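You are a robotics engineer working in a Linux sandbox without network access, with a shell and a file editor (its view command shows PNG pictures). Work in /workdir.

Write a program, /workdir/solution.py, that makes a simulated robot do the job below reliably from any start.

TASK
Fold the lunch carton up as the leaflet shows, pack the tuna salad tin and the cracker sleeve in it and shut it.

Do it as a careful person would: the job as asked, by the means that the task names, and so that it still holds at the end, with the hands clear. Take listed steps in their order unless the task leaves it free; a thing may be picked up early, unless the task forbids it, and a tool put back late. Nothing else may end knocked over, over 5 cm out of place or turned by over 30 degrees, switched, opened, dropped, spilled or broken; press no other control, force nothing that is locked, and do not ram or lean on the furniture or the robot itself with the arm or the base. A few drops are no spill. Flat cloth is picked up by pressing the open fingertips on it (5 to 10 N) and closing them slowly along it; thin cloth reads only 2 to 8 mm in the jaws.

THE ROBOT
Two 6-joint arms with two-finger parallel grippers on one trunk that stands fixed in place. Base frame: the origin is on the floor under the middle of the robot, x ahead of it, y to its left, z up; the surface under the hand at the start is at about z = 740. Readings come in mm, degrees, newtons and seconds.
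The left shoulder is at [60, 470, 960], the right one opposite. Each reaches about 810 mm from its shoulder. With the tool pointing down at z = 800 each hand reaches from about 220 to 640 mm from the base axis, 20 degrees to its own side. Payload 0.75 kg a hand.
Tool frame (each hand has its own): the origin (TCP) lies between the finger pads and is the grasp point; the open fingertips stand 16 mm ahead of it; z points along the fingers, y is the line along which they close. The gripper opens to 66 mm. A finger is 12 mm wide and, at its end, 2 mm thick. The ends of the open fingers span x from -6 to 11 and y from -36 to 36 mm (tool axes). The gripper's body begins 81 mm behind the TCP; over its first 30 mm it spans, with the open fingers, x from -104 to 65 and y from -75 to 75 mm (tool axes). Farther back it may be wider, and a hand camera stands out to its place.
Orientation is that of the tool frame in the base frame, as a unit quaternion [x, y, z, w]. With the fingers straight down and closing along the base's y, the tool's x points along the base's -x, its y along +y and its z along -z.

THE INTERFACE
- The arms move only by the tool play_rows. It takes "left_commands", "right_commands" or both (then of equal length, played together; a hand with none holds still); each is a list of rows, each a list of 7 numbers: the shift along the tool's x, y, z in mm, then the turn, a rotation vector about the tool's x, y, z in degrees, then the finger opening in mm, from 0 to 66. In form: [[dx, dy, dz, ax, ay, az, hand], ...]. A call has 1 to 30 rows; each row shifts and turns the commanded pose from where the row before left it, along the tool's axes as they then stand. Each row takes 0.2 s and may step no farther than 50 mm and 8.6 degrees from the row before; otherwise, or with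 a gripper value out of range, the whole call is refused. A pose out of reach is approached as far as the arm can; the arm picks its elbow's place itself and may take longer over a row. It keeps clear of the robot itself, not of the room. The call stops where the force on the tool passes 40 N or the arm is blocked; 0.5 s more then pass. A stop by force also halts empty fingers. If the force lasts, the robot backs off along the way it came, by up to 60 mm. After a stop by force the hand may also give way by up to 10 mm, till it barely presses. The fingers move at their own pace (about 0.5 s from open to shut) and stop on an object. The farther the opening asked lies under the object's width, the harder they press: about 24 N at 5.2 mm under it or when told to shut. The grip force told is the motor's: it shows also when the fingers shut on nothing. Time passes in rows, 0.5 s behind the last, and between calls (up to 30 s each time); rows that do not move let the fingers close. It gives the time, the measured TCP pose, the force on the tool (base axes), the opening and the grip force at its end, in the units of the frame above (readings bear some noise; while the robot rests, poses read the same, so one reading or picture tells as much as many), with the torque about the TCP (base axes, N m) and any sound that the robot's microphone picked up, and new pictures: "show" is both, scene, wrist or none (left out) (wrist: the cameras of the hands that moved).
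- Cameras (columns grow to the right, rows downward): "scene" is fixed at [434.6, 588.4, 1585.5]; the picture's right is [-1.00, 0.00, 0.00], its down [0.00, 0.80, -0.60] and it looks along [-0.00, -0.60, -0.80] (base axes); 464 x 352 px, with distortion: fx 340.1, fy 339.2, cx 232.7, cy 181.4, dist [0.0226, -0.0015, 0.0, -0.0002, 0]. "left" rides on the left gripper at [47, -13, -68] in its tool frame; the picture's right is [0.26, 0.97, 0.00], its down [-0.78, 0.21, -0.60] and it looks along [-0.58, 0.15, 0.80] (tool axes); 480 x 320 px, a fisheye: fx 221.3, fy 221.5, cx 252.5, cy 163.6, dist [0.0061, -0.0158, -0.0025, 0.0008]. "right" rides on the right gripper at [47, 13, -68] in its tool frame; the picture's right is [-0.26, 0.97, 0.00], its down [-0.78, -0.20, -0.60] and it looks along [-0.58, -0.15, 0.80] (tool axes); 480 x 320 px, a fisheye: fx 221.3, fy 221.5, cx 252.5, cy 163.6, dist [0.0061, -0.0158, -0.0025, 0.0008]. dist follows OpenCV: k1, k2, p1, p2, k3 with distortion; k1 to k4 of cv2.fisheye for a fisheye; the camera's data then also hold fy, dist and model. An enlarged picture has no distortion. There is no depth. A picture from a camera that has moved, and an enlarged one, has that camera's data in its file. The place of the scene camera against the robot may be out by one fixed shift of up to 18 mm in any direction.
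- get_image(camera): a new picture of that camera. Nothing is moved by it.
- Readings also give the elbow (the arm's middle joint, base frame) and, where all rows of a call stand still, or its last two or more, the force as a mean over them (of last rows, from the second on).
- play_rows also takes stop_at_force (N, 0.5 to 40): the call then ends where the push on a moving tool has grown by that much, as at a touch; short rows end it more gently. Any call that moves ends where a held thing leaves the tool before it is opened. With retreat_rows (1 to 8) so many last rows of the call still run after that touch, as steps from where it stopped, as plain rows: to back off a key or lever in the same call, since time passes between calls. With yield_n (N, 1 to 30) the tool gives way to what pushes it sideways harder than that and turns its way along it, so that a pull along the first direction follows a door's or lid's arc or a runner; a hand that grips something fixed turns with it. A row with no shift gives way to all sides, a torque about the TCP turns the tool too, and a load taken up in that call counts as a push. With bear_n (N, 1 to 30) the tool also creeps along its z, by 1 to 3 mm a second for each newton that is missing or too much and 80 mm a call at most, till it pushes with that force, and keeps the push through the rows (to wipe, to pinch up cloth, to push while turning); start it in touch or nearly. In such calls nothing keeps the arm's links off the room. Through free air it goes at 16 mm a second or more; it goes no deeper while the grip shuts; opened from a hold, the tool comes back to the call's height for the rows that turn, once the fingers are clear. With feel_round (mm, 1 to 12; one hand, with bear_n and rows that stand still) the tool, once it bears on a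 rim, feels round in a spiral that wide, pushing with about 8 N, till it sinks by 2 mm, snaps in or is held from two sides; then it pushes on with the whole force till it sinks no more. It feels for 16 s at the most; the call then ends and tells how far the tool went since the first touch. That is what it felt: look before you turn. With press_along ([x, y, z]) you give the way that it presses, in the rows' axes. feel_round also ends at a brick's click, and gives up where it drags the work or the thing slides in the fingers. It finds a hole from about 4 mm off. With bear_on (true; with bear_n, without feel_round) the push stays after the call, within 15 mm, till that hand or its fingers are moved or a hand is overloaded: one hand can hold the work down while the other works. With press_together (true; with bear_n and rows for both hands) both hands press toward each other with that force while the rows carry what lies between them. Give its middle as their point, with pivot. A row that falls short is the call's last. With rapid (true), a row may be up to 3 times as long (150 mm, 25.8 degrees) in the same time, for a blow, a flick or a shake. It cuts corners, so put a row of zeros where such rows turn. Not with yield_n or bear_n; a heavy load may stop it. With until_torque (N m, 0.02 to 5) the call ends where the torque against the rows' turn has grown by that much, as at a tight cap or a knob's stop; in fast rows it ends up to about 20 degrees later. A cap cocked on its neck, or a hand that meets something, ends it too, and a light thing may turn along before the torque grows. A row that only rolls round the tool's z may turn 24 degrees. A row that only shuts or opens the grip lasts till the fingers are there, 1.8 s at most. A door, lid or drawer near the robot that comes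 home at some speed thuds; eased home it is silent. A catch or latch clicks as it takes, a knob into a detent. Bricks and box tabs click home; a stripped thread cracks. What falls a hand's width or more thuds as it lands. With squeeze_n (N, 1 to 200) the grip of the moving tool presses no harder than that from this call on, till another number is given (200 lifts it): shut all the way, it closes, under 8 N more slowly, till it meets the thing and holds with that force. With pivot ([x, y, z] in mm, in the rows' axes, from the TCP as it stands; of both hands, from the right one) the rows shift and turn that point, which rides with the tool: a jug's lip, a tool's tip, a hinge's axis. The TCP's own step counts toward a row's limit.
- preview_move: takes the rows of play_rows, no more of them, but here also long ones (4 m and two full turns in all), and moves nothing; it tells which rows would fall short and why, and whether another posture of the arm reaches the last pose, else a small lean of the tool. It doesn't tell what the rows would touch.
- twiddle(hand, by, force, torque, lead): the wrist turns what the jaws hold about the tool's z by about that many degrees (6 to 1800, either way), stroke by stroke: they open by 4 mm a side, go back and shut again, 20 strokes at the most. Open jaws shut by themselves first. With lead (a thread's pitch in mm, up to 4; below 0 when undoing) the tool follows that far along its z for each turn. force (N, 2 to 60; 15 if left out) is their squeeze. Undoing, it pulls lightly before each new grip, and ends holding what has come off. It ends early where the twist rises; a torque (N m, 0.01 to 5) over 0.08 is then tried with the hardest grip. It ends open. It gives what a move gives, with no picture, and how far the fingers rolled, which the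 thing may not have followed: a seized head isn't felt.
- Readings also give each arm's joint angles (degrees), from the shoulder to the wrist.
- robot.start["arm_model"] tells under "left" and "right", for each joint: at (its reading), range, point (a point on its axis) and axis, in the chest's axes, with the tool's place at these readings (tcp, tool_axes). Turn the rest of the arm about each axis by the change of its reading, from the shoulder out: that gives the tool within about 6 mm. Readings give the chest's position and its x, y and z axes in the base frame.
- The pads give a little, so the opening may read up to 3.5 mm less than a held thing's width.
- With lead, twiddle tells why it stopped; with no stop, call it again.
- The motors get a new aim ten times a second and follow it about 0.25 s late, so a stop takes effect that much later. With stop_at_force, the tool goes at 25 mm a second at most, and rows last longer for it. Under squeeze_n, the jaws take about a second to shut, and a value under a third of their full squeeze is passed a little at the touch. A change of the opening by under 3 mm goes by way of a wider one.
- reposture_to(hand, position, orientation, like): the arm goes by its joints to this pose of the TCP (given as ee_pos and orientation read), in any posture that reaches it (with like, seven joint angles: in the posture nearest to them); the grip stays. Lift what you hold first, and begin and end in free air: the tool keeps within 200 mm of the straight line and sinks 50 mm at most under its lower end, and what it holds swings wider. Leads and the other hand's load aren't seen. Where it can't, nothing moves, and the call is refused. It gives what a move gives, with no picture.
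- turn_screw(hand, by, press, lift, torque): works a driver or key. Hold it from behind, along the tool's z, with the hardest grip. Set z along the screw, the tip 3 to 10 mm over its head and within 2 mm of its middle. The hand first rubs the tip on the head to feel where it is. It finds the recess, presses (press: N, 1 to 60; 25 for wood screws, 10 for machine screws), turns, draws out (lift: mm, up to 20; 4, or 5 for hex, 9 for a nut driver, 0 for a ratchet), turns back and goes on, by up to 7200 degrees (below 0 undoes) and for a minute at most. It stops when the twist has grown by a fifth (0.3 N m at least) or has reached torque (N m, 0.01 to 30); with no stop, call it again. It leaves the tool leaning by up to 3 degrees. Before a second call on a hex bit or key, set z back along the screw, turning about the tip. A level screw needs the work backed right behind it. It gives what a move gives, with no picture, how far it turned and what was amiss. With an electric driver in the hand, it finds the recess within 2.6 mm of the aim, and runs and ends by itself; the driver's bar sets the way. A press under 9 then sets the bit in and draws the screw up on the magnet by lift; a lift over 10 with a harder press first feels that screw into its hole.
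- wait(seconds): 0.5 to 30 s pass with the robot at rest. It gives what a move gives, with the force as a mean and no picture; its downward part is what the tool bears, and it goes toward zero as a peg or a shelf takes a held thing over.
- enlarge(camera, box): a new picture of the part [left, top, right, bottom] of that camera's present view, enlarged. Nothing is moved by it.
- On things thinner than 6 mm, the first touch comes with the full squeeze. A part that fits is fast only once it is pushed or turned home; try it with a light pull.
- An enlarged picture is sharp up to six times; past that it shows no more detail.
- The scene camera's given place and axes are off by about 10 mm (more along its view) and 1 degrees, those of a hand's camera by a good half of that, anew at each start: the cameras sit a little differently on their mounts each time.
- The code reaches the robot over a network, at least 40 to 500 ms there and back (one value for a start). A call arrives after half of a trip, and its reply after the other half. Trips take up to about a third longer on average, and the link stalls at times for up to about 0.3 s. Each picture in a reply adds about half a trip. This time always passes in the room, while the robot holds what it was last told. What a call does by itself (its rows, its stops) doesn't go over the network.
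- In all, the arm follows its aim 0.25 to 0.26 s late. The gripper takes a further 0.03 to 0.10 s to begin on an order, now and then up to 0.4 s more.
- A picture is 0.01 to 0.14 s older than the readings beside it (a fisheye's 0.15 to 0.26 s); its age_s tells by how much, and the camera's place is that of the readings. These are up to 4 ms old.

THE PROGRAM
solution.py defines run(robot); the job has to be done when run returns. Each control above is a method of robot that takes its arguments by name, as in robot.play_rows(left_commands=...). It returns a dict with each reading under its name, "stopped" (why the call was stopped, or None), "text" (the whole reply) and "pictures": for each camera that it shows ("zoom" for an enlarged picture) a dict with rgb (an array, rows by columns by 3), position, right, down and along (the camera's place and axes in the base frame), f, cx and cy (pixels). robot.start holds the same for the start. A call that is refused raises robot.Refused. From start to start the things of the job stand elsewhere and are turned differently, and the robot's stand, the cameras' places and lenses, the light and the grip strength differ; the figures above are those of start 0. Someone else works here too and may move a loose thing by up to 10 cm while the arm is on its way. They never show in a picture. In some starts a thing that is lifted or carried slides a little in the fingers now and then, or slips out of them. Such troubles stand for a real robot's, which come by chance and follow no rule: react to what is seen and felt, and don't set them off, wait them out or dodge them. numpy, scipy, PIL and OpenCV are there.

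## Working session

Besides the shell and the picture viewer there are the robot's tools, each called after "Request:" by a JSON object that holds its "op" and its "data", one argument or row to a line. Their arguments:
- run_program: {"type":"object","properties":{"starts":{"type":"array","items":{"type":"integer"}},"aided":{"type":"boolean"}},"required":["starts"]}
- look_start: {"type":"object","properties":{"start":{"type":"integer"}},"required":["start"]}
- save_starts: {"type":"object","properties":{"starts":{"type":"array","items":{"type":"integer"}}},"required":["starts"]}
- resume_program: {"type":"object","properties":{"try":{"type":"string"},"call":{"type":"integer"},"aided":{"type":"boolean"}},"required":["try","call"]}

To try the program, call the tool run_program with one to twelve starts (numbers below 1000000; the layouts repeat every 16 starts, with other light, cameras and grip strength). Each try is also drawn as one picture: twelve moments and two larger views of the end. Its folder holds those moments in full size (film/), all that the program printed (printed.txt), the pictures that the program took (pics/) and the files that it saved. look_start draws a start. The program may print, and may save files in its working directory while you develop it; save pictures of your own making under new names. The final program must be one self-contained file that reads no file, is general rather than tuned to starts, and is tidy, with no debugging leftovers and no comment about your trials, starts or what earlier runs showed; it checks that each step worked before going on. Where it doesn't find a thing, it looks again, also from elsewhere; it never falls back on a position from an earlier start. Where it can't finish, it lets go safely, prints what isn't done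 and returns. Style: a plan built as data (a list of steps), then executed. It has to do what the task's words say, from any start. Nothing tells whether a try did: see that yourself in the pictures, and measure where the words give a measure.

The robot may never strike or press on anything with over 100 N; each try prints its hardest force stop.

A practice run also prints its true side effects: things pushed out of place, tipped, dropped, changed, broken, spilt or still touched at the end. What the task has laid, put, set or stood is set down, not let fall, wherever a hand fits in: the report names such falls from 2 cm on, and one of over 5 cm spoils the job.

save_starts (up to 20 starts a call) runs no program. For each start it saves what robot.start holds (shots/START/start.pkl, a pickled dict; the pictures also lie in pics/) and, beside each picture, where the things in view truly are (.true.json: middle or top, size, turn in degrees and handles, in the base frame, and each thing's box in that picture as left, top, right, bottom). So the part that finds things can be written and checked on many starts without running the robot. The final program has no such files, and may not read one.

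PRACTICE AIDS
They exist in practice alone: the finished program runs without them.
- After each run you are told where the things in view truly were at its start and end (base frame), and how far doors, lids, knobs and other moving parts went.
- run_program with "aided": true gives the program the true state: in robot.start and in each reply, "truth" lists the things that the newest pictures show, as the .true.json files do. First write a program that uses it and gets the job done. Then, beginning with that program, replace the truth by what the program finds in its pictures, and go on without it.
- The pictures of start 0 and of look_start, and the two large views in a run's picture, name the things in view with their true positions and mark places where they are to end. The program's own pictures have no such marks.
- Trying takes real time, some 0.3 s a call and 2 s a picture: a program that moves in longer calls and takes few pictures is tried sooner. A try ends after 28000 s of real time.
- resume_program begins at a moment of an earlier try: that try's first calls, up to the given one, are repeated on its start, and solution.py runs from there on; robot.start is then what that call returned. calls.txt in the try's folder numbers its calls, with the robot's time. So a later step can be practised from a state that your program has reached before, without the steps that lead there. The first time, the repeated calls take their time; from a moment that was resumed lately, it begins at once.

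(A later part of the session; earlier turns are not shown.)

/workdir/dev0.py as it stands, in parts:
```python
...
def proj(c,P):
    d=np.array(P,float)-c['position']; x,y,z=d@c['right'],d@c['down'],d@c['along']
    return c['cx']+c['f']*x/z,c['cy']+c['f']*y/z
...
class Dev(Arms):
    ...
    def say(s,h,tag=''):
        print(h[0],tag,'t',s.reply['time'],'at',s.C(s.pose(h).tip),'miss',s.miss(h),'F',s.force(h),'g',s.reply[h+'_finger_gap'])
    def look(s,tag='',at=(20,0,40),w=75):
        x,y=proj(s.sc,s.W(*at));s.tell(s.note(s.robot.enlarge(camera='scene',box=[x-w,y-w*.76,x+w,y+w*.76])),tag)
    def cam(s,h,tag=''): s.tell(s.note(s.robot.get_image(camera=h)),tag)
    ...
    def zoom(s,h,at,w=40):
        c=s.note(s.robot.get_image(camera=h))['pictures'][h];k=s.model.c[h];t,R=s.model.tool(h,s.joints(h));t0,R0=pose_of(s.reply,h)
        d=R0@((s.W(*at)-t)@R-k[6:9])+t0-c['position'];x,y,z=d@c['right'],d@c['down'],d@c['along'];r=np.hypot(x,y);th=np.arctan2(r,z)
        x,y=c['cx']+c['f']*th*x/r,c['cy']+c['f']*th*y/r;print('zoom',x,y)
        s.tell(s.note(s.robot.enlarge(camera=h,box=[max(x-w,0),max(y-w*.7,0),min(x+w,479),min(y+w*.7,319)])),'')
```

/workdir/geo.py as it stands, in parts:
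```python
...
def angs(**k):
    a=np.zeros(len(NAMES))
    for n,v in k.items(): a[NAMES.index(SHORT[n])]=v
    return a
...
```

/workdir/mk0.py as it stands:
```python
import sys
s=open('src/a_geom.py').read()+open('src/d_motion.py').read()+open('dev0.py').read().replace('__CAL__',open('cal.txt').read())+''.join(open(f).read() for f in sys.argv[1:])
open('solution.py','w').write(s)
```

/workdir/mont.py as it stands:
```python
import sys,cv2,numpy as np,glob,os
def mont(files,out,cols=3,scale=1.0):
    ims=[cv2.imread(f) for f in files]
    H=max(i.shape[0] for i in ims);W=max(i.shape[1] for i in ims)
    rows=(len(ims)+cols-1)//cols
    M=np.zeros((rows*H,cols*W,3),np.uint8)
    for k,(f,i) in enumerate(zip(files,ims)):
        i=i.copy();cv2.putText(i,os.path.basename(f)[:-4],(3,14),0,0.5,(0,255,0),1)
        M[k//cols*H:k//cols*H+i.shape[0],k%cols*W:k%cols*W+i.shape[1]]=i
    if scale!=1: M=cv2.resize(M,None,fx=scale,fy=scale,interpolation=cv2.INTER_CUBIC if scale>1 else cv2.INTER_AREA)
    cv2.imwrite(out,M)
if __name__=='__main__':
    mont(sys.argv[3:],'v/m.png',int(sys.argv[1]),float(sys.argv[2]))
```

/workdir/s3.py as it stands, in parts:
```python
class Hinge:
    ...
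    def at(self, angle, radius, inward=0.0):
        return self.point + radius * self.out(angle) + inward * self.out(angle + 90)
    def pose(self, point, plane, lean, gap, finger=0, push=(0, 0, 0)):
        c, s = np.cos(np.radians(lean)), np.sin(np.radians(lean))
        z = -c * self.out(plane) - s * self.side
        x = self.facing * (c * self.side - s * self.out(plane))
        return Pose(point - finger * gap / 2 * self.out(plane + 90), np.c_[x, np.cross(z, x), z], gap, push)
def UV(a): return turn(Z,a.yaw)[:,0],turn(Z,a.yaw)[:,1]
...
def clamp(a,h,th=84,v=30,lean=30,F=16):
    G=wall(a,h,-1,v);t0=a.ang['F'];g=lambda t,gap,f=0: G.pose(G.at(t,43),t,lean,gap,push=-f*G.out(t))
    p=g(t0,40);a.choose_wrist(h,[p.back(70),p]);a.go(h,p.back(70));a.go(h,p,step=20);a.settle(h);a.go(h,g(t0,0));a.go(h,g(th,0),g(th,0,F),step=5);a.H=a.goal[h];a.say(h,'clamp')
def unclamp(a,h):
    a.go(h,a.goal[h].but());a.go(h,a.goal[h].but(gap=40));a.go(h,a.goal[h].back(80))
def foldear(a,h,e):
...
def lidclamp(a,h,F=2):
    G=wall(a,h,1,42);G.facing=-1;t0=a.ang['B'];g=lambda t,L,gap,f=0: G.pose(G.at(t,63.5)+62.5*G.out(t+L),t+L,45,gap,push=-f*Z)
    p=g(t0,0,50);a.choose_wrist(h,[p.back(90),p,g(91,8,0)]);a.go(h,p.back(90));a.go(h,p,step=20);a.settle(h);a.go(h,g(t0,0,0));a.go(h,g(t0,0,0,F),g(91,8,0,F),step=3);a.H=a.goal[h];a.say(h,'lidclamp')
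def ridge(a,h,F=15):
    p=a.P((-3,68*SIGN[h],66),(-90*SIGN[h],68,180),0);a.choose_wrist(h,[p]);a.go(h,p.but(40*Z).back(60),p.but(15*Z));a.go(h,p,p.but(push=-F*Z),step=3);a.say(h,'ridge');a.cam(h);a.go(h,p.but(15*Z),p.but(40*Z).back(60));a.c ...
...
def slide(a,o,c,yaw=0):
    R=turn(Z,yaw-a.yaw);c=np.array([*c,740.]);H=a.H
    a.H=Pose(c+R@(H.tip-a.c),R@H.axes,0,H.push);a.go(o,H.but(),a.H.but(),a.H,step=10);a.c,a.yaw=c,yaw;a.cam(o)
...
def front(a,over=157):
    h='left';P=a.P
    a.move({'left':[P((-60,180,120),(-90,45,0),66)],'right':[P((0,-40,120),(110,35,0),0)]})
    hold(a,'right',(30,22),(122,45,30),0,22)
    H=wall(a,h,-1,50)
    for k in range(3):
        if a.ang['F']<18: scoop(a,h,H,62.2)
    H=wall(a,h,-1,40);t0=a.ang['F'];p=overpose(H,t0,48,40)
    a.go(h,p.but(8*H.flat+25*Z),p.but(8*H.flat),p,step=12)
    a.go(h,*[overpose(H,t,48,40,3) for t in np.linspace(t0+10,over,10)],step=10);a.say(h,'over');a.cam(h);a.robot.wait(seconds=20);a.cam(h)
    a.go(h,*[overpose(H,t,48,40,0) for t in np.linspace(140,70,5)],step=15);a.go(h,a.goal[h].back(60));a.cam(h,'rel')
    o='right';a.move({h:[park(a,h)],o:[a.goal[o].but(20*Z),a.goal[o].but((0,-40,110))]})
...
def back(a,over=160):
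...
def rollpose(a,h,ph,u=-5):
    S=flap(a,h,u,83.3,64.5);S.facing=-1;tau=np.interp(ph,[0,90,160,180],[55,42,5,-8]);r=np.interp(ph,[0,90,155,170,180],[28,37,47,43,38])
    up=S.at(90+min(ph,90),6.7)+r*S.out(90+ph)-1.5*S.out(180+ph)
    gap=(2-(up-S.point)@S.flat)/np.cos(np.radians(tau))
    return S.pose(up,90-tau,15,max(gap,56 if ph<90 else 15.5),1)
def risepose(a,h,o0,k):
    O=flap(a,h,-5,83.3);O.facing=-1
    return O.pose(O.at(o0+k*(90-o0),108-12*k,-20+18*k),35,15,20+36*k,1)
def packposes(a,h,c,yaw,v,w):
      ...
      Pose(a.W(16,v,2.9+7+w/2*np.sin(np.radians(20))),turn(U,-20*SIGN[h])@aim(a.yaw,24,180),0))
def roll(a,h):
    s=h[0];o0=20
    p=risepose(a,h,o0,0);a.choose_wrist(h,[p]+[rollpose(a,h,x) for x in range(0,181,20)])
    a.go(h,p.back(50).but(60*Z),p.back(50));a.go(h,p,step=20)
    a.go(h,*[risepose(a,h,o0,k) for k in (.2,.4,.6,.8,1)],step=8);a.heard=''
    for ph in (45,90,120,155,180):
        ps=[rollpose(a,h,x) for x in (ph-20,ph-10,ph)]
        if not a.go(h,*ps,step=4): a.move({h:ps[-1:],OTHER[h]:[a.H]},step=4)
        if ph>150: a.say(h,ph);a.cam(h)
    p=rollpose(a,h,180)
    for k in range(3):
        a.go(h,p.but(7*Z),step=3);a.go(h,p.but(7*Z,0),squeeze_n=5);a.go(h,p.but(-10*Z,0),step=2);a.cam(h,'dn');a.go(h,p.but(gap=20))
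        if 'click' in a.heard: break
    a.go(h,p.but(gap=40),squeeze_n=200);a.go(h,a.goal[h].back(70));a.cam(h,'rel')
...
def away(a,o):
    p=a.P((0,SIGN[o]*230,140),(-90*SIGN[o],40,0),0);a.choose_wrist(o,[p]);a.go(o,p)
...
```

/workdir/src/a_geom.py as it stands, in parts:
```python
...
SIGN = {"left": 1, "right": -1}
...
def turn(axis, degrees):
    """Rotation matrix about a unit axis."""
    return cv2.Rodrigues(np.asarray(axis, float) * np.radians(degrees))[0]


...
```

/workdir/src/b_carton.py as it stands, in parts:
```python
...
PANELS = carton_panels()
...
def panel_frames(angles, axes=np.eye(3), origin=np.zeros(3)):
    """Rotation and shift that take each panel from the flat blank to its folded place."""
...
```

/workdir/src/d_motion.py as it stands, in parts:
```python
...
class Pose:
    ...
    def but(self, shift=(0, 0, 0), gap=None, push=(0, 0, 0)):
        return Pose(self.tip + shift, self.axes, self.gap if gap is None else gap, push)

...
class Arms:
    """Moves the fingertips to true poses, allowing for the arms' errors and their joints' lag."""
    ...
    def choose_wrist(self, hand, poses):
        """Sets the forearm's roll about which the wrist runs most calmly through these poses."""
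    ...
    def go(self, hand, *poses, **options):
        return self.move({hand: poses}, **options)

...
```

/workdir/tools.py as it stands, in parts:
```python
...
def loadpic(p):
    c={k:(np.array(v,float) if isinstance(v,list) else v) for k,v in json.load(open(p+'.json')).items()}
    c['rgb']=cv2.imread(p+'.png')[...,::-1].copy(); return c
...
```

Request:
{"op": "resume_program", "data": {
  "try": "054_start0",
  "call": 211,
  "aided": true
}}

```text
start 0: the program ran to its end; ended at 531 s after 63 calls; force stops 0; side effects: none; picture: runs/055_start0/film.png
truly, at the start (base frame, mm): lunch carton middle [382.0, -1.0, 741.0], turned -92.0 degrees; tuna salad tin middle [433.0, 342.0, 749.0], turned -69.0 degrees; lunch carton inside top [386.0, -1.0, 743.0], turned -92.0 degrees; cracker sleeve middle [360.0, -313.0, 749.0], turned -81.0 degrees; lunch carton left front ear middle [306.0, 102.0, 741.0], turned to -0.0 degrees (shut 90.0, open 0.0); lunch carton left outer wall middle [386.0, 114.0, 741.0], turned to -0.0 degrees (shut 90.0, open 0.0); lunch carton left wall top middle [387.0, 148.0, 741.0], turned to -0.0 degrees (shut 90.0, open 0.0); lunch carton left inner wall middle [388.0, 182.0, 741.0], turned to -0.0 degrees (shut 90.0, open 0.0); lunch carton right wall top middle [377.0, -151.0, 741.0], turned to -0.0 degrees (shut 90.0, open 0.0); lunch carton right front ear middle [300.0, -100.0, 741.0], turned to -0.0 degrees (shut 90.0, open 0.0); lunch carton right inner wall middle [376.0, -185.0, 741.0], turned to -0.0 degrees (shut 90.0, open 0.0); lunch carton right outer wall middle [378.0, -116.0, 741.0], turned to -0.0 degrees (shut 90.0, open 0.0); lunch carton front wall middle [302.0, 1.0, 741.0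], turned to 0.0 degrees (shut 90.0, open 0.0); lunch carton left back ear middle [464.0, 97.0, 741.0], turned to 0.0 degrees (shut 90.0, open 0.0); lunch carton right back ear middle [458.0, -105.0, 741.0], turned to 0.0 degrees (shut 90.0, open 0.0); lunch carton back wall middle [463.0, -4.0, 741.0], turned to -0.0 degrees (shut 90.0, open 0.0)
truly, at the end (base frame, mm): lunch carton middle [362.0, 12.0, 745.0], turned -110.0 degrees; tuna salad tin middle [433.0, 342.0, 749.0], turned -69.0 degrees; lunch carton inside top [366.0, 11.0, 746.0], turned -110.0 degrees; cracker sleeve middle [394.0, -225.0, 749.0], turned -90.0 degrees; lunch carton left lid wing middle [424.0, 94.0, 846.0], turned to -10.7 degrees (shut 90.0, open 0.0); lunch carton right lid wing middle [367.0, -82.0, 858.0], turned to -34.6 degrees (shut 90.0, open 0.0); lunch carton right inner wall middle [301.0, -153.0, 756.0], turned to -28.0 degrees (shut 90.0, open 0.0); lunch carton right wall top middle [311.0, -125.0, 770.0], turned to -19.1 degrees (shut 90.0, open 0.0); lunch carton left wall top middle [391.0, 90.0, 804.0], turned to 94.8 degrees (shut 90.0, open 0.0); lunch carton right back ear middle [360.0, -78.0, 779.0], turned to 72.6 degrees (shut 90.0, open 0.0); lunch carton right outer wall middle [323.0, -94.0, 759.0], turned to 18.0 degrees (shut 90.0, open 0.0); lunch carton left outer wall middle [392.0, 91.0, 773.0], turned to 89.6 degrees (shut 90.0, open 0.0); lunch carton left inner wall middle [390.0, 85.0, 774.0], turned to 84.6 degrees (shut 90.0, open 0.0); lunch carton right front ear middle [310.0, -51.0, 777.0], turned to 93.7 degrees (shut 90.0, open 0.0); lunch carton tuck flap middle [349.0, 24.0, 909.0], turned to 4.6 degrees (shut 90.0, open 0.0); lunch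 carton lid middle [388.0, 7.0, 848.0], turned to 34.8 degrees (shut 90.0, open 0.0)
truly, parts that move: lunch carton left front ear turns from 90 (shut) to 0 (open) degrees: -0 at the start, -13.3 to 172 on the way, 89.4 at the end; lunch carton left outer wall turns from 90 (shut) to 0 (open) degrees: -0 at the start, -0 to 90.5 on the way, 89.6 at the end; lunch carton left wall top turns from 90 (shut) to 0 (open) degrees: -0 at the start, -0 to 94.8 on the way, 94.8 at the end; lunch carton left inner wall turns from 90 (shut) to 0 (open) degrees: -0 at the start, -0 to 110.1 on the way, 84.6 at the end; lunch carton right wall top turns from 90 (shut) to 0 (open) degrees: -0 at the start, -48.9 to 1.3 on the way, -19.1 at the end; lunch carton right front ear turns from 90 (shut) to 0 (open) degrees: -0 at the start, -13.3 to 172 on the way, 93.7 at the end; lunch carton right inner wall turns from 90 (shut) to 0 (open) degrees: -0 at the start, -28.5 to 16.7 on the way, -28 at the end; lunch carton right outer wall turns from 90 (shut) to 0 (open) degrees: -0 at the start, -9.6 to 90.5 on the way, 18 at the end
  LOOK  [395.   -1.8] 6.2 0 lbe=89 lfe=89 liw=105 low=90 lwt=74 rbe=69 rfe=96 row=24
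l lidclamp t 420.4 at [ 38.6  42.8 125.8] miss [ 0.5  0.9 -0.9] F [ 6.2 -3.7 -1.5] g 2.0
  LOOK  [392.8  -1.9] 6.9 1 B=88 F=87 L=9 lbe=89 liw=105 low=90 lwt=74
  LOOK  [392.8  -1.9] 6.9 1 B=88 F=87 L=9 low=90 lwt=74 rbe=67 rfe=96
  LOOK  [398.8  -2.1] -8.3 1 B=89 F=87 L=8 low=90 lwt=74 rbe=67 rfe=96
  LOOK  [398.8  -2.1] -8.3 1 B=89 F=87 L=8 low=90 lwt=74 rbe=67 rfe=96
r 155 t 445.3 at [  4.5 -71.3  29.1] miss [ 9.3 -2.3  8.5] F [ -7.6 -16.3  11.4] g 37.7
  LOOK  [421.8  18.3] -9.6 0 F=88 L=7 lbe=90 lwt=73 rbe=89 rfe=88 riw=16 row=83 rwt=-49
r 180 t 448.9 at [  7.1 -84.   37.9] miss [11.7 -3.3 10.3] F [ -6.2 -14.9   7.9] g 51.0
  LOOK  [448.   31.1] -12.4 3 L=18 lbe=90 liw=106 lwt=73 rbe=89 rfe=88 riw=16 rlw=-12 row=82 rwt=-44
  LOOK dn [447.   30.6] -4.1 1 B=91 F=88 L=11 lwt=73 rbe=90 rfe=94 riw=10 rlw=-22 row=90 rwt=-26
  LOOK dn [437.9  21.2] -3.2 0 B=91 F=88 L=11 lwt=73 rbe=90 rfe=94 riw=14 rlw=-49 row=90 rwt=-13
  LOOK dn [436.3  19. ] -3.2 0 B=91 F=88 L=11 lwt=73 rbe=90 rfe=94 riw=14 rlw=-65 row=90 rwt=-11
  LOOK rel [417.3  14.3] -8.5 8 B=91 F=88 L=13 lwt=73 rbe=90 rfe=94 riw=10 rlw=-61 row=90 rwt=-8
  TEXT ['heard: click']
  TEXT ['stopped in row 18 (right hand): the held thing left the tool; the commanded pose is now the measured one']
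r ridge t 497.7 at [  7.5 -70.4  72.7] miss [10.  -4.   6.7] F [ 2.1 -1.7 28.6] g 0.0
  LOOK  [374.    8.8] -9.0 42 L=50 T=5 lfe=89 liw=95 llw=-11 low=90 lwt=84 rbe=73 rfe=94 rlw=-35 row=12 rwt=-19
  LOOK  [376.5   8.8] -9.2 42 F=91 L=50 T=5 liw=95 llw=-11 low=90 lwt=84 rbe=73 rfe=94 rlw=-35 row=13 rwt=-20
l ridge t 523.2 at [ 0.9 68.9 68.1] miss [4.  0.2 2.1] F [-4.6  1.7 20.3] g 0.0
  LOOK  [362.  12.] -20.3 2 B=88 F=91 L=35 T=5 liw=85 llw=-11 low=90 lwt=95 rfe=94 riw=-28 rlw=-35 rwt=-19
  LOOK  [362.  12.] -20.3 2 B=88 F=91 L=35 T=5 liw=85 llw=-11 low=90 lwt=95 rbe=73 riw=-28 rlw=-35 rwt=-19
  LOOK  [362.  12.] -20.3 2 L=35 T=5 liw=85 llw=-11 low=90 lwt=95 rbe=73 rfe=94 riw=-28 rlw=-35 row=18 rwt=-19
```

```bash
cd /workdir; ls runs/055_start0/film runs/055_start0/pics/*zoom.png runs/054_start0/pics/*zoom.png runs/050_start0/film| tr '\n' ' '; sed -n '215,232p' runs/055_start0/calls.txt | tr '\n' ' '
```

```text
runs/054_start0/pics/095_zoom.png runs/054_start0/pics/124_zoom.png runs/054_start0/pics/170_zoom.png runs/054_start0/pics/198_zoom.png runs/054_start0/pics/209_zoom.png runs/054_start0/pics/247_zoom.png runs/055_start0/pics/252_zoom.png runs/055_start0/pics/261_zoom.png runs/055_start0/pics/264_zoom.png runs/055_start0/pics/315_zoom.png  runs/050_start0/film: 00_164s.png 01_180s.png 02_191s.png 03_214s.png 04_240s.png 05_255s.png 06_285s.png 07_302s.png 08_338s.png 09_375s.png 10_395s.png 11_426s.png  runs/055_start0/film: 00_164s.png 01_185s.png 02_210s.png 03_233s.png 04_261s.png 05_292s.png 06_312s.png 07_354s.png 08_395s.png 09_429s.png 10_477s.png 11_531s.png 215 405.9 s enlarge 216 412.1 s play_rows 217 413.8 s play_rows 218 414.6 s play_rows 219 415.5 s play_rows 220 416.3 s play_rows 221 417.7 s play_rows 222 420.4 s play_rows 223 420.5 s get_image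 224 420.8 s enlarge 225 422.5 s play_rows 226 422.6 s get_image 227 422.9 s enlarge 228 428.7 s play_rows 229 430.1 s play_rows 230 434.8 s play_rows 231 437.1 s play_rows 232 440.1 s play_rows 
```

```bash
cd /workdir; python3 mont.py 3 1 runs/054_start0/pics/{170,198,209}_zoom.png runs/055_start0/pics/264_zoom.png runs/055_start0/film/09* runs/050_start0/film/08*
```

```text
(no output)
```

View /workdir/v/m.png

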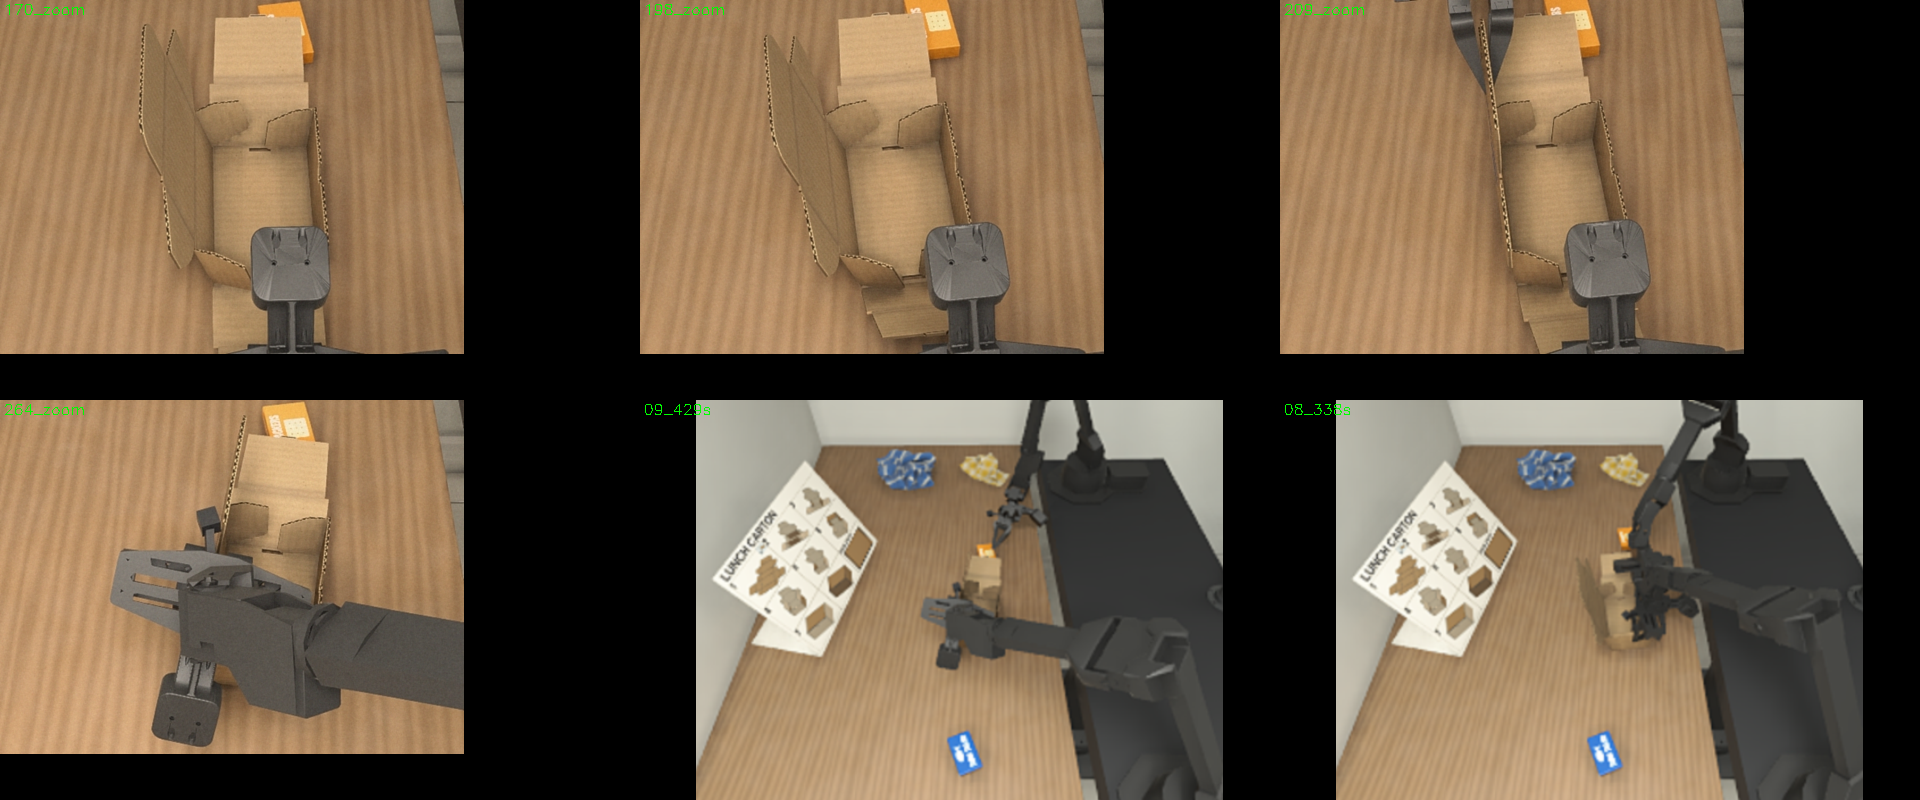

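```bash
cd /workdir; python3 - <<'E'
s=open('s3.py').read()
s=s.replace("O.pose(O.at(o0+k*(90-o0),108-12*k,-20+18*k),35,15,20+36*k,1)","O.pose(O.at(14+k*76,108-12*k,-2),35,15,max(k-.2,0)*70,1)")
s=s.replace("a.go(h,p.back(50).but(60*Z),p.back(50));","V=UV(a)[1]*SIGN[h];a.go(h,p.but(50*V+90*Z),p.but(50*V+4*Z));")
s=s.replace("    for k in range(3):\n        a.go(h,p.but(7*Z)","    for k in range(1):\n        a.go(h,p.but(7*Z)")
open('s3.py','w').write(s)
E
cat > e.py <<'E'
def run(robot):
    a=Dev(robot);a.ang.update(F=87,B=84);a.look()
    lidclamp(a,'left');a.cam('left');slide(a,'left',(400,10),-8);a.look();roll(a,'right');assert a.ang['row']>80
    away(a,'right');ridge(a,'right');away(a,'right');unclamp(a,'left');away(a,'left');ridge(a,'left');away(a,'left');a.look()
E
python3 mk0.py s3.py e.py; python3 dry.py 395,-1,6 | tail -1
```

```text
roll 462 right err 3.0 -36/-13/-76 -36/-5/-76 3/5/-116 -6/12/-108Traceback (most recent call last):
  File "/workdir/dry.py", line 36, in <module>
    f=Fake();run(f);print('ok',f.t)
             ~~~^^^
  File "<string>", line 482, in run
AssertionError
```

Request:
{"op": "resume_program", "data": {
  "try": "054_start0",
  "call": 211,
  "aided": true
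}}

```text
start 0: the program crashed; ended at 456 s after 33 calls; force stops 0; side effects: lunch carton lid is still touched; picture: runs/056_start0/film.png
truly, at the start (base frame, mm): lunch carton middle [382.0, -1.0, 741.0], turned -92.0 degrees; tuna salad tin middle [433.0, 342.0, 749.0], turned -69.0 degrees; lunch carton inside top [386.0, -1.0, 743.0], turned -92.0 degrees; cracker sleeve middle [360.0, -313.0, 749.0], turned -81.0 degrees; lunch carton left front ear middle [306.0, 102.0, 741.0], turned to -0.0 degrees (shut 90.0, open 0.0); lunch carton left outer wall middle [386.0, 114.0, 741.0], turned to -0.0 degrees (shut 90.0, open 0.0); lunch carton left wall top middle [387.0, 148.0, 741.0], turned to -0.0 degrees (shut 90.0, open 0.0); lunch carton left inner wall middle [388.0, 182.0, 741.0], turned to -0.0 degrees (shut 90.0, open 0.0); lunch carton right wall top middle [377.0, -151.0, 741.0], turned to -0.0 degrees (shut 90.0, open 0.0); lunch carton right front ear middle [300.0, -100.0, 741.0], turned to -0.0 degrees (shut 90.0, open 0.0); lunch carton right inner wall middle [376.0, -185.0, 741.0], turned to -0.0 degrees (shut 90.0, open 0.0); lunch carton right outer wall middle [378.0, -116.0, 741.0], turned to -0.0 degrees (shut 90.0, open 0.0); lunch carton front wall middle [302.0, 1.0, 741.0], turned to 0.0 degrees (shut 90.0, open 0.0); lunch carton left back ear middle [464.0, 97.0, 741.0], turned to 0.0 degrees (shut 90.0, open 0.0); lunch carton right back ear middle [458.0, -105.0, 741.0], turned to 0.0 degrees (shut 90.0, open 0.0); lunch carton back wall middle [463.0, -4.0, 741.0], turned to -0.0 degrees (shut 90.0, open 0.0)
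truly, at the end (base frame, mm): lunch carton middle [400.0, 9.0, 741.0], turned -99.0 degrees; tuna salad tin middle [433.0, 342.0, 749.0], turned -69.0 degrees; lunch carton inside top [403.0, 8.0, 743.0], turned -99.0 degrees; cracker sleeve middle [364.0, -239.0, 749.0], turned -81.0 degrees; lunch carton left lid wing middle [456.0, 96.0, 851.0], turned to 0.1 degrees (shut 90.0, open 0.0); lunch carton lid middle [442.0, 2.0, 852.0], turned to 8.1 degrees (shut 90.0, open 0.0); lunch carton tuck flap middle [432.0, 4.0, 926.0], turned to 0.2 degrees (shut 90.0, open 0.0); lunch carton right lid wing middle [427.0, -92.0, 851.0], turned to 0.7 degrees (shut 90.0, open 0.0); lunch carton right front ear middle [361.0, -66.0, 771.0], turned to 89.2 degrees (shut 90.0, open 0.0); lunch carton left wall top middle [412.0, 88.0, 806.0], turned to 73.4 degrees (shut 90.0, open 0.0); lunch carton right back ear middle [415.0, -83.0, 772.0], turned to 67.3 degrees (shut 90.0, open 0.0); lunch carton left back ear middle [439.0, 84.0, 772.0], turned to 89.4 degrees (shut 90.0, open 0.0); lunch carton front wall middle [352.0, 16.0, 773.0], turned to 91.2 degrees (shut 90.0, open 0.0); lunch carton left inner wall middle [411.0, 84.0, 776.0], turned to 105.7 degrees (shut 90.0, open 0.0); lunch carton left outer wall middle [412.0, 91.0, 773.0], turned to 89.8 degrees (shut 90.0, open 0.0); lunch carton right outer wall middle [382.0, -105.0, 747.0], turned to 9.1 degrees (shut 90.0, open 0.0)
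truly, parts that move: lunch carton left front ear turns from 90 (shut) to 0 (open) degrees: -0 at the start, -0 to 89.4 on the way, 89.4 at the end; lunch carton left outer wall turns from 90 (shut) to 0 (open) degrees: -0 at the start, -0 to 89.8 on the way, 89.8 at the end; lunch carton left wall top turns from 90 (shut) to 0 (open) degrees: -0 at the start, -0 to 73.7 on the way, 73.4 at the end; lunch carton left inner wall turns from 90 (shut) to 0 (open) degrees: -0 at the start, -0 to 105.7 on the way, 105.7 at the end; lunch carton right wall top turns from 90 (shut) to 0 (open) degrees: -0 at the start, -0 to 0.7 on the way, 0.7 at the end; lunch carton right front ear turns from 90 (shut) to 0 (open) degrees: -0 at the start, -0 to 96.1 on the way, 89.2 at the end; lunch carton right inner wall turns from 90 (shut) to 0 (open) degrees: -0 at the start, -0 to 0.8 on the way, 0.8 at the end; lunch carton right outer wall turns from 90 (shut) to 0 (open) degrees: -0 at the start, -0 to 24.2 on the way, 9.1 at the end
  LOOK  [395.   -1.8] 6.2 0 lbe=89 lfe=89 liw=105 low=90 lwt=74 rbe=69 rfe=96 row=24
l lidclamp t 420.5 at [ 39.1  42.9 126.6] miss [ 1.  1. -0.] F [ 6.7 -3.4 -0.2] g 2.0
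  LOOK  [393.2  -0.9] 7.0 0 B=89 F=87 L=9 lbe=89 lfe=89 liw=105 low=90 lwt=74
  LOOK  [399.2   8.1] -8.1 0 B=90 F=87 L=8 lbe=89 lfe=89 liw=106 low=90 lwt=74
  LOOK  [399.2   8.1] -8.1 0 B=90 F=87 L=8 lbe=89 lfe=89 liw=106 low=90 lwt=74
r 155 t 443.5 at [ -4.1 -68.3  22. ] miss [1.2 1.9 1.4] F [-3.2 -5.9  2.3] g 30.4
  LOOK  [399.3   8.7] -8.7 0 B=90 F=87 L=8 lbe=89 lwt=74 rbe=67 rfe=96 row=9
r 180 t 445.9 at [ -4.4 -81.1  28.3] miss [0.9 1.6 0.8] F [-3.8 -7.3  1.1] g 15.8
  LOOK  [399.3   8.7] -8.7 0 B=90 F=87 L=8 lwt=74 rbe=67 rfe=95 row=9
  LOOK dn [399.3   8.7] -8.7 0 B=90 F=91 L=8 lwt=73 rbe=67 rfe=89 row=9
  LOOK rel [399.7   8.7] -8.6 0 F=91 L=8 lbe=89 liw=106 low=90 lwt=73 rbe=67 rfe=89 row=9
Traceback (most recent call last):
  File "solution.py", line 482, in run
    lidclamp(a,'left');a.cam('left');slide(a,'left',(400,10),-8);a.look();roll(a,'right');assert a.ang['row']>80
                                                                                                 ^^^^^^^^^^^^^^^
AssertionError
```

```bash
cd /workdir; ls runs/056_start0/pics/*.png | xargs -n1 basename | tr '\n' ' '; cat > ov.py <<'E'
exec(open('geo.py').read());from tools import *
def overlay(f,c,yaw,sets,s=2):
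    p=loadpic(f);im=cv2.resize(p['rgb'][...,::-1],None,fx=s,fy=s,interpolation=cv2.INTER_CUBIC)
    for k,col in zip(sets,((0,0,255),(0,255,0),(255,0,0))):
        R,S=panel_frames(angs(**k),turn(Z,yaw),np.array([*c,740.]))
        for j,pn in enumerate(PANELS.values()): cv2.polylines(im,[np.rint((proj(p,np.c_[np.array(pn[3]),np.full(len(pn[3]),1.45)]@R[j].T+S[j])+.5)*s).astype(np.int32)],True,col)
    return im
E
python3 -c "
exec(open('ov.py').read())
import glob
f=sorted(glob.glob('runs/056_start0/pics/*zoom.png'))
k=dict(F=87,rbe=68,rfe=96,low=90,lwt=80,liw=100,lbe=90,lfe=90)
cv2.imwrite('v/m.png',np.hstack([overlay(f[0][:-4],(395,-1.8),6.2,[dict(row=24,B=84,L=2,**k)]),overlay(f[1][:-4],(399.2,8.1),-8.1,[dict(row=r,B=90,L=8,**k) for r in (24,9)])]))"
```

```text
252_scene.png 253_zoom.png 261_left.png 263_left.png 264_zoom.png 273_right.png 275_right.png 280_right.png 284_right.png 
```

View /workdir/v/m.png

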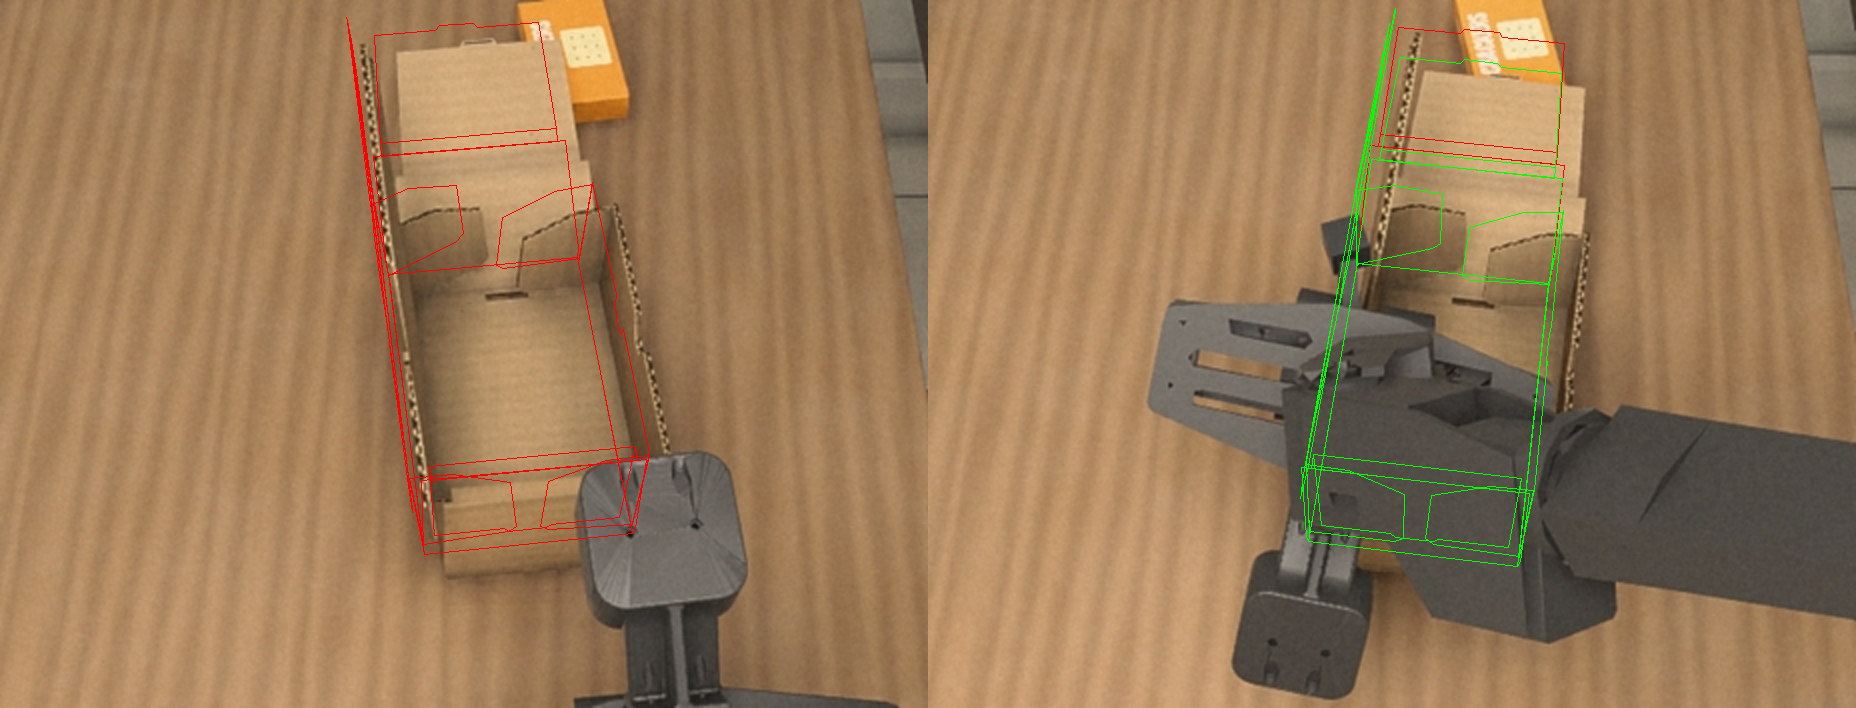

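```bash
cd /workdir; python3 - <<'E'
s=open('s3.py').read()
s=s.replace("def roll(a,h):\n","def prop(a,h):\n").replace("a.go(h,p,step=20)\n    a.go(h,*[risepose","a.go(h,p,step=20)\ndef roll(a,h):\n    o0=0;a.go(h,*[risepose")
open('s3.py','w').write(s)
E
cat > e.py <<'E'
def run(robot):
    a=Dev(robot);a.ang.update(F=87,B=84);a.look()
    clamp(a,'left',88,F=0);slide(a,'left',(400,10),-8);prop(a,'right');a.cam('right');unclamp(a,'left');away(a,'left');a.look()
    lidclamp(a,'left');a.look();roll(a,'right');assert a.ang['row']>40
    away(a,'right');ridge(a,'right');away(a,'right');unclamp(a,'left');away(a,'left');ridge(a,'left');away(a,'left');a.look()
E
python3 mk0.py s3.py e.py; python3 dry.py 395,-1,6 | tail -1
```

```text
ok 74.80000000000052
```

Request:
{"op": "resume_program", "data": {
  "try": "054_start0",
  "call": 211,
  "aided": true
}}

```text
start 0: the program ran to its end; ended at 518 s after 60 calls; force stops 2, the hardest at 40 N; side effects: none; picture: runs/057_start0/film.png
truly, at the start (base frame, mm): lunch carton middle [382.0, -1.0, 741.0], turned -92.0 degrees; tuna salad tin middle [433.0, 342.0, 749.0], turned -69.0 degrees; lunch carton inside top [386.0, -1.0, 743.0], turned -92.0 degrees; cracker sleeve middle [360.0, -313.0, 749.0], turned -81.0 degrees; lunch carton left front ear middle [306.0, 102.0, 741.0], turned to -0.0 degrees (shut 90.0, open 0.0); lunch carton left outer wall middle [386.0, 114.0, 741.0], turned to -0.0 degrees (shut 90.0, open 0.0); lunch carton left wall top middle [387.0, 148.0, 741.0], turned to -0.0 degrees (shut 90.0, open 0.0); lunch carton left inner wall middle [388.0, 182.0, 741.0], turned to -0.0 degrees (shut 90.0, open 0.0); lunch carton right wall top middle [377.0, -151.0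, 741.0], turned to -0.0 degrees (shut 90.0, open 0.0); lunch carton right front ear middle [300.0, -100.0, 741.0], turned to -0.0 degrees (shut 90.0, open 0.0); lunch carton right inner wall middle [376.0, -185.0, 741.0], turned to -0.0 degrees (shut 90.0, open 0.0); lunch carton right outer wall middle [378.0, -116.0, 741.0], turned to -0.0 degrees (shut 90.0, open 0.0); lunch carton front wall middle [302.0, 1.0, 741.0], turned to 0.0 degrees (shut 90.0, open 0.0); lunch carton left back ear middle [464.0, 97.0, 741.0], turned to 0.0 degrees (shut 90.0, open 0.0); lunch carton right back ear middle [458.0, -105.0, 741.0], turned to 0.0 degrees (shut 90.0, open 0.0); lunch carton back wall middle [463.0, -4.0, 741.0], turned to -0.0 degrees (shut 90.0, open 0.0)
truly, at the end (base frame, mm): lunch carton middle [459.0, 56.0, 741.0], turned -91.0 degrees; tuna salad tin middle [433.0, 342.0, 749.0], turned -69.0 degrees; lunch carton inside top [463.0, 56.0, 743.0], turned -91.0 degrees; cracker sleeve middle [364.0, -239.0, 749.0], turned -81.0 degrees; lunch carton right inner wall middle [457.0, -61.0, 827.0], turned to 1.4 degrees (shut 90.0, open 0.0); lunch carton left lid wing middle [509.0, 150.0, 851.0], turned to 1.4 degrees (shut 90.0, open 0.0); lunch carton right wall top middle [457.0, -67.0, 794.0], turned to 47.3 degrees (shut 90.0, open 0.0); lunch carton right lid wing middle [508.0, -40.0, 852.0], turned to -5.5 degrees (shut 90.0, open 0.0); lunch carton left wall top middle [460.0, 136.0, 804.0], turned to 93.7 degrees (shut 90.0, open 0.0); lunch carton right outer wall middle [457.0, -47.0, 766.0], turned to 50.6 degrees (shut 90.0, open 0.0); lunch carton left outer wall middle [460.0, 139.0, 773.0], turned to 89.5 degrees (shut 90.0, open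 0.0); lunch carton left front ear middle [429.0, 137.0, 773.0], turned to 89.4 degrees (shut 90.0, open 0.0); lunch carton left inner wall middle [460.0, 132.0, 773.0], turned to 85.7 degrees (shut 90.0, open 0.0); lunch carton right back ear middle [486.0, -27.0, 772.0], turned to 84.2 degrees (shut 90.0, open 0.0); lunch carton right front ear middle [427.0, -21.0, 773.0], turned to 95.9 degrees (shut 90.0, open 0.0); lunch carton tuck flap middle [504.0, 55.0, 927.0], turned to 0.2 degrees (shut 90.0, open 0.0)
truly, parts that move: lunch carton left front ear turns from 90 (shut) to 0 (open) degrees: -0 at the start, -0 to 90.1 on the way, 89.4 at the end; lunch carton left outer wall turns from 90 (shut) to 0 (open) degrees: -0 at the start, -0 to 90.4 on the way, 89.5 at the end; lunch carton left wall top turns from 90 (shut) to 0 (open) degrees: -0 at the start, -0 to 93.9 on the way, 93.7 at the end; lunch carton left inner wall turns from 90 (shut) to 0 (open) degrees: -0 at the start, -0 to 106.9 on the way, 85.7 at the end; lunch carton right wall top turns from 90 (shut) to 0 (open) degrees: -0 at the start, -4.8 to 92.3 on the way, 47.3 at the end; lunch carton right front ear turns from 90 (shut) to 0 (open) degrees: -0 at the start, -0 to 114.8 on the way, 95.9 at the end; lunch carton right inner wall turns from 90 (shut) to 0 (open) degrees: -0 at the start, -6.8 to 10.5 on the way, 1.4 at the end; lunch carton right outer wall turns from 90 (shut) to 0 (open) degrees: -0 at the start, -0 to 92.1 on the way, 50.6 at the end
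  LOOK  [395.   -1.8] 6.2 0 lbe=89 lfe=89 liw=105 low=90 lwt=74 rbe=69 rfe=96 row=24
l clamp t 411.7 at [-50.9  28.4  44.7] miss [-0.3 -1.6  0.2] F [-4.6  4.7  3.2] g 2.4
  LOOK  [402.    8.7] -7.5 0 B=84 F=87 lbe=89 lfe=89 liw=106 low=90 lwt=74 rbe=69 rfe=96
  LOOK  [402.8   8.3] -7.6 0 B=84 F=87 lbe=89 lfe=89 liw=106 low=90 lwt=74 rbe=69 rfe=96 row=26
  LOOK  [403.   9.] -7.6 0 lbe=89 lfe=89 liw=106 low=90 lwt=74 rbe=69 rfe=96 row=26
l lidclamp t 440.6 at [ 39.9  44.1 126.9] miss [2.2 1.8 0.3] F [ 7.1 -4.  -0.4] g 2.0
  LOOK  [398.7  11.2] -7.2 1 B=85 L=12 lbe=89 liw=106 low=90 lwt=74 rbe=68 row=21
r 155 t 454.3 at [  7.6 -74.1  33.9] miss [12.  -5.3 13.4] F [-11.  -21.9  19. ] g 29.4
  LOOK  [426.3  45. ] -9.3 1 B=88 L=8 liw=106 low=90 lwt=73 rbe=89 rfe=96 riw=4 rlw=-6 row=89 rwt=6
  TEXT ['stopped in row 10 (right hand): the force on the tool passed its limit at 40 N (the readings are from after the stop); the commanded pose is now the measured one']
r 180 t 461.9 at [  5.5 -90.5  40.6] miss [ 9.1 -9.3 13. ] F [-10.3 -19.2  16.6] g 12.0
  LOOK  [450.1  59.1] -8.3 1 F=87 L=12 liw=106 llw=3 lwt=73 rbe=96 rfe=99 riw=-5 rlw=-6 row=91 rwt=36
  TEXT ['stopped in row 7 (right hand): the force on the tool passed its limit at 40 N (the readings are from after the stop); the commanded pose is now the measured one']
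  LOOK dn [466.  73.] -3.5 0 F=85 L=12 liw=107 lwt=72 rbe=125 rfe=108 rlw=-6 row=92 rwt=32
  LOOK rel [465.9  69.1] -3.3 1 L=11 lbe=89 liw=107 lwt=72 rbe=92 rfe=96 riw=5 rlw=-6 row=90 rwt=28
r ridge t 483.6 at [ -2.4 -67.7  66.7] miss [0.7 0.3 0.7] F [-7.7 -9.7 22.4] g 0.0
  LOOK  [459.   58.1] -1.4 1 B=88 F=84 L=12 lwt=72 rbe=90 rfe=97 riw=5 rlw=-6 row=90 rwt=92
  LOOK  [460.   57.1] -2.1 1 L=11 lbe=89 liw=107 lwt=72 rbe=88 rfe=96 riw=3 rlw=-6 row=79 rwt=62
  TEXT ['heard: click']
l ridge t 509.6 at [-3.7 63.2 68.4] miss [-0.8 -4.8  2.4] F [-3.   2.4 18.1] g 0.0
  LOOK  [458.9  55.9] -0.9 0 B=88 F=84 L=5 lbe=90 lfe=90 liw=85 low=90 lwt=94 rwt=47
  LOOK  [459.   55.9] -0.8 0 B=88 L=5 lbe=89 lfe=89 liw=86 low=90 lwt=94 rlw=-6 rwt=47
  LOOK  [458.8  56. ] -1.0 0 lbe=89 lfe=89 liw=86 low=90 lwt=94 rbe=84 rfe=96 rlw=-6 row=51 rwt=47
```

```bash
cd /workdir; ls runs/057_start0/pics/*.png runs/057_start0/film/* | xargs -n1 basename | tr '\n' ' '; sed -n '222,250p' runs/057_start0/calls.txt | tr '\n' ' '; cat > e.py <<'E'
def run(robot):
    Arms.anchor=Arms.resync
    a=Dev(robot);a.ang.update(F=87,B=84);a.look();h='right';a.gap['right']=0
    lidclamp(a,'left');a.look()
    a.choose_wrist(h,[risepose(a,h,0,0)]+[rollpose(a,h,x) for x in range(0,181,20)])
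    for k in (.2,.5,.75,1): a.go(h,risepose(a,h,0,k),step=8);a.say(h,k);a.cam(h)
    for ph in (25,45,70,90,110):
        a.go(h,rollpose(a,h,ph),step=4);a.say(h,ph);a.cam(h);a.look(at=(0,-80,80))
E
python3 mk0.py s3.py e.py
```

```text
00_398s.png 01_406s.png 02_406s.png 03_433s.png 04_433s.png 05_457s.png 06_457s.png 07_482s.png 08_482s.png 09_508s.png 10_508s.png 11_518s.png 252_scene.png 253_zoom.png 259_left.png 262_right.png 267_zoom.png 275_zoom.png 281_right.png 285_right.png 289_right.png 293_right.png 298_right.png 300_right.png 309_left.png 311_left.png 313_zoom.png 222 419.5 s play_rows 223 420.8 s play_rows 224 420.9 s get_image 225 421.9 s play_rows 226 423.2 s play_rows 227 424.5 s play_rows 228 426.1 s play_rows 229 426.3 s enlarge 230 433.1 s play_rows 231 434.9 s play_rows 232 435.7 s play_rows 233 436.6 s play_rows 234 437.9 s play_rows 235 440.6 s play_rows 236 440.8 s enlarge 237 444.7 s play_rows 238 447.0 s play_rows 239 449.5 s play_rows 240 452.4 s play_rows 241 454.3 s play_rows 242 454.4 s get_image 243 457.2 s play_rows 244 461.9 s play_rows 245 462.1 s get_image 246 464.0 s play_rows 247 465.1 s play_rows 248 467.5 s play_rows 249 467.7 s get_image 250 468.6 s play_rows 
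```

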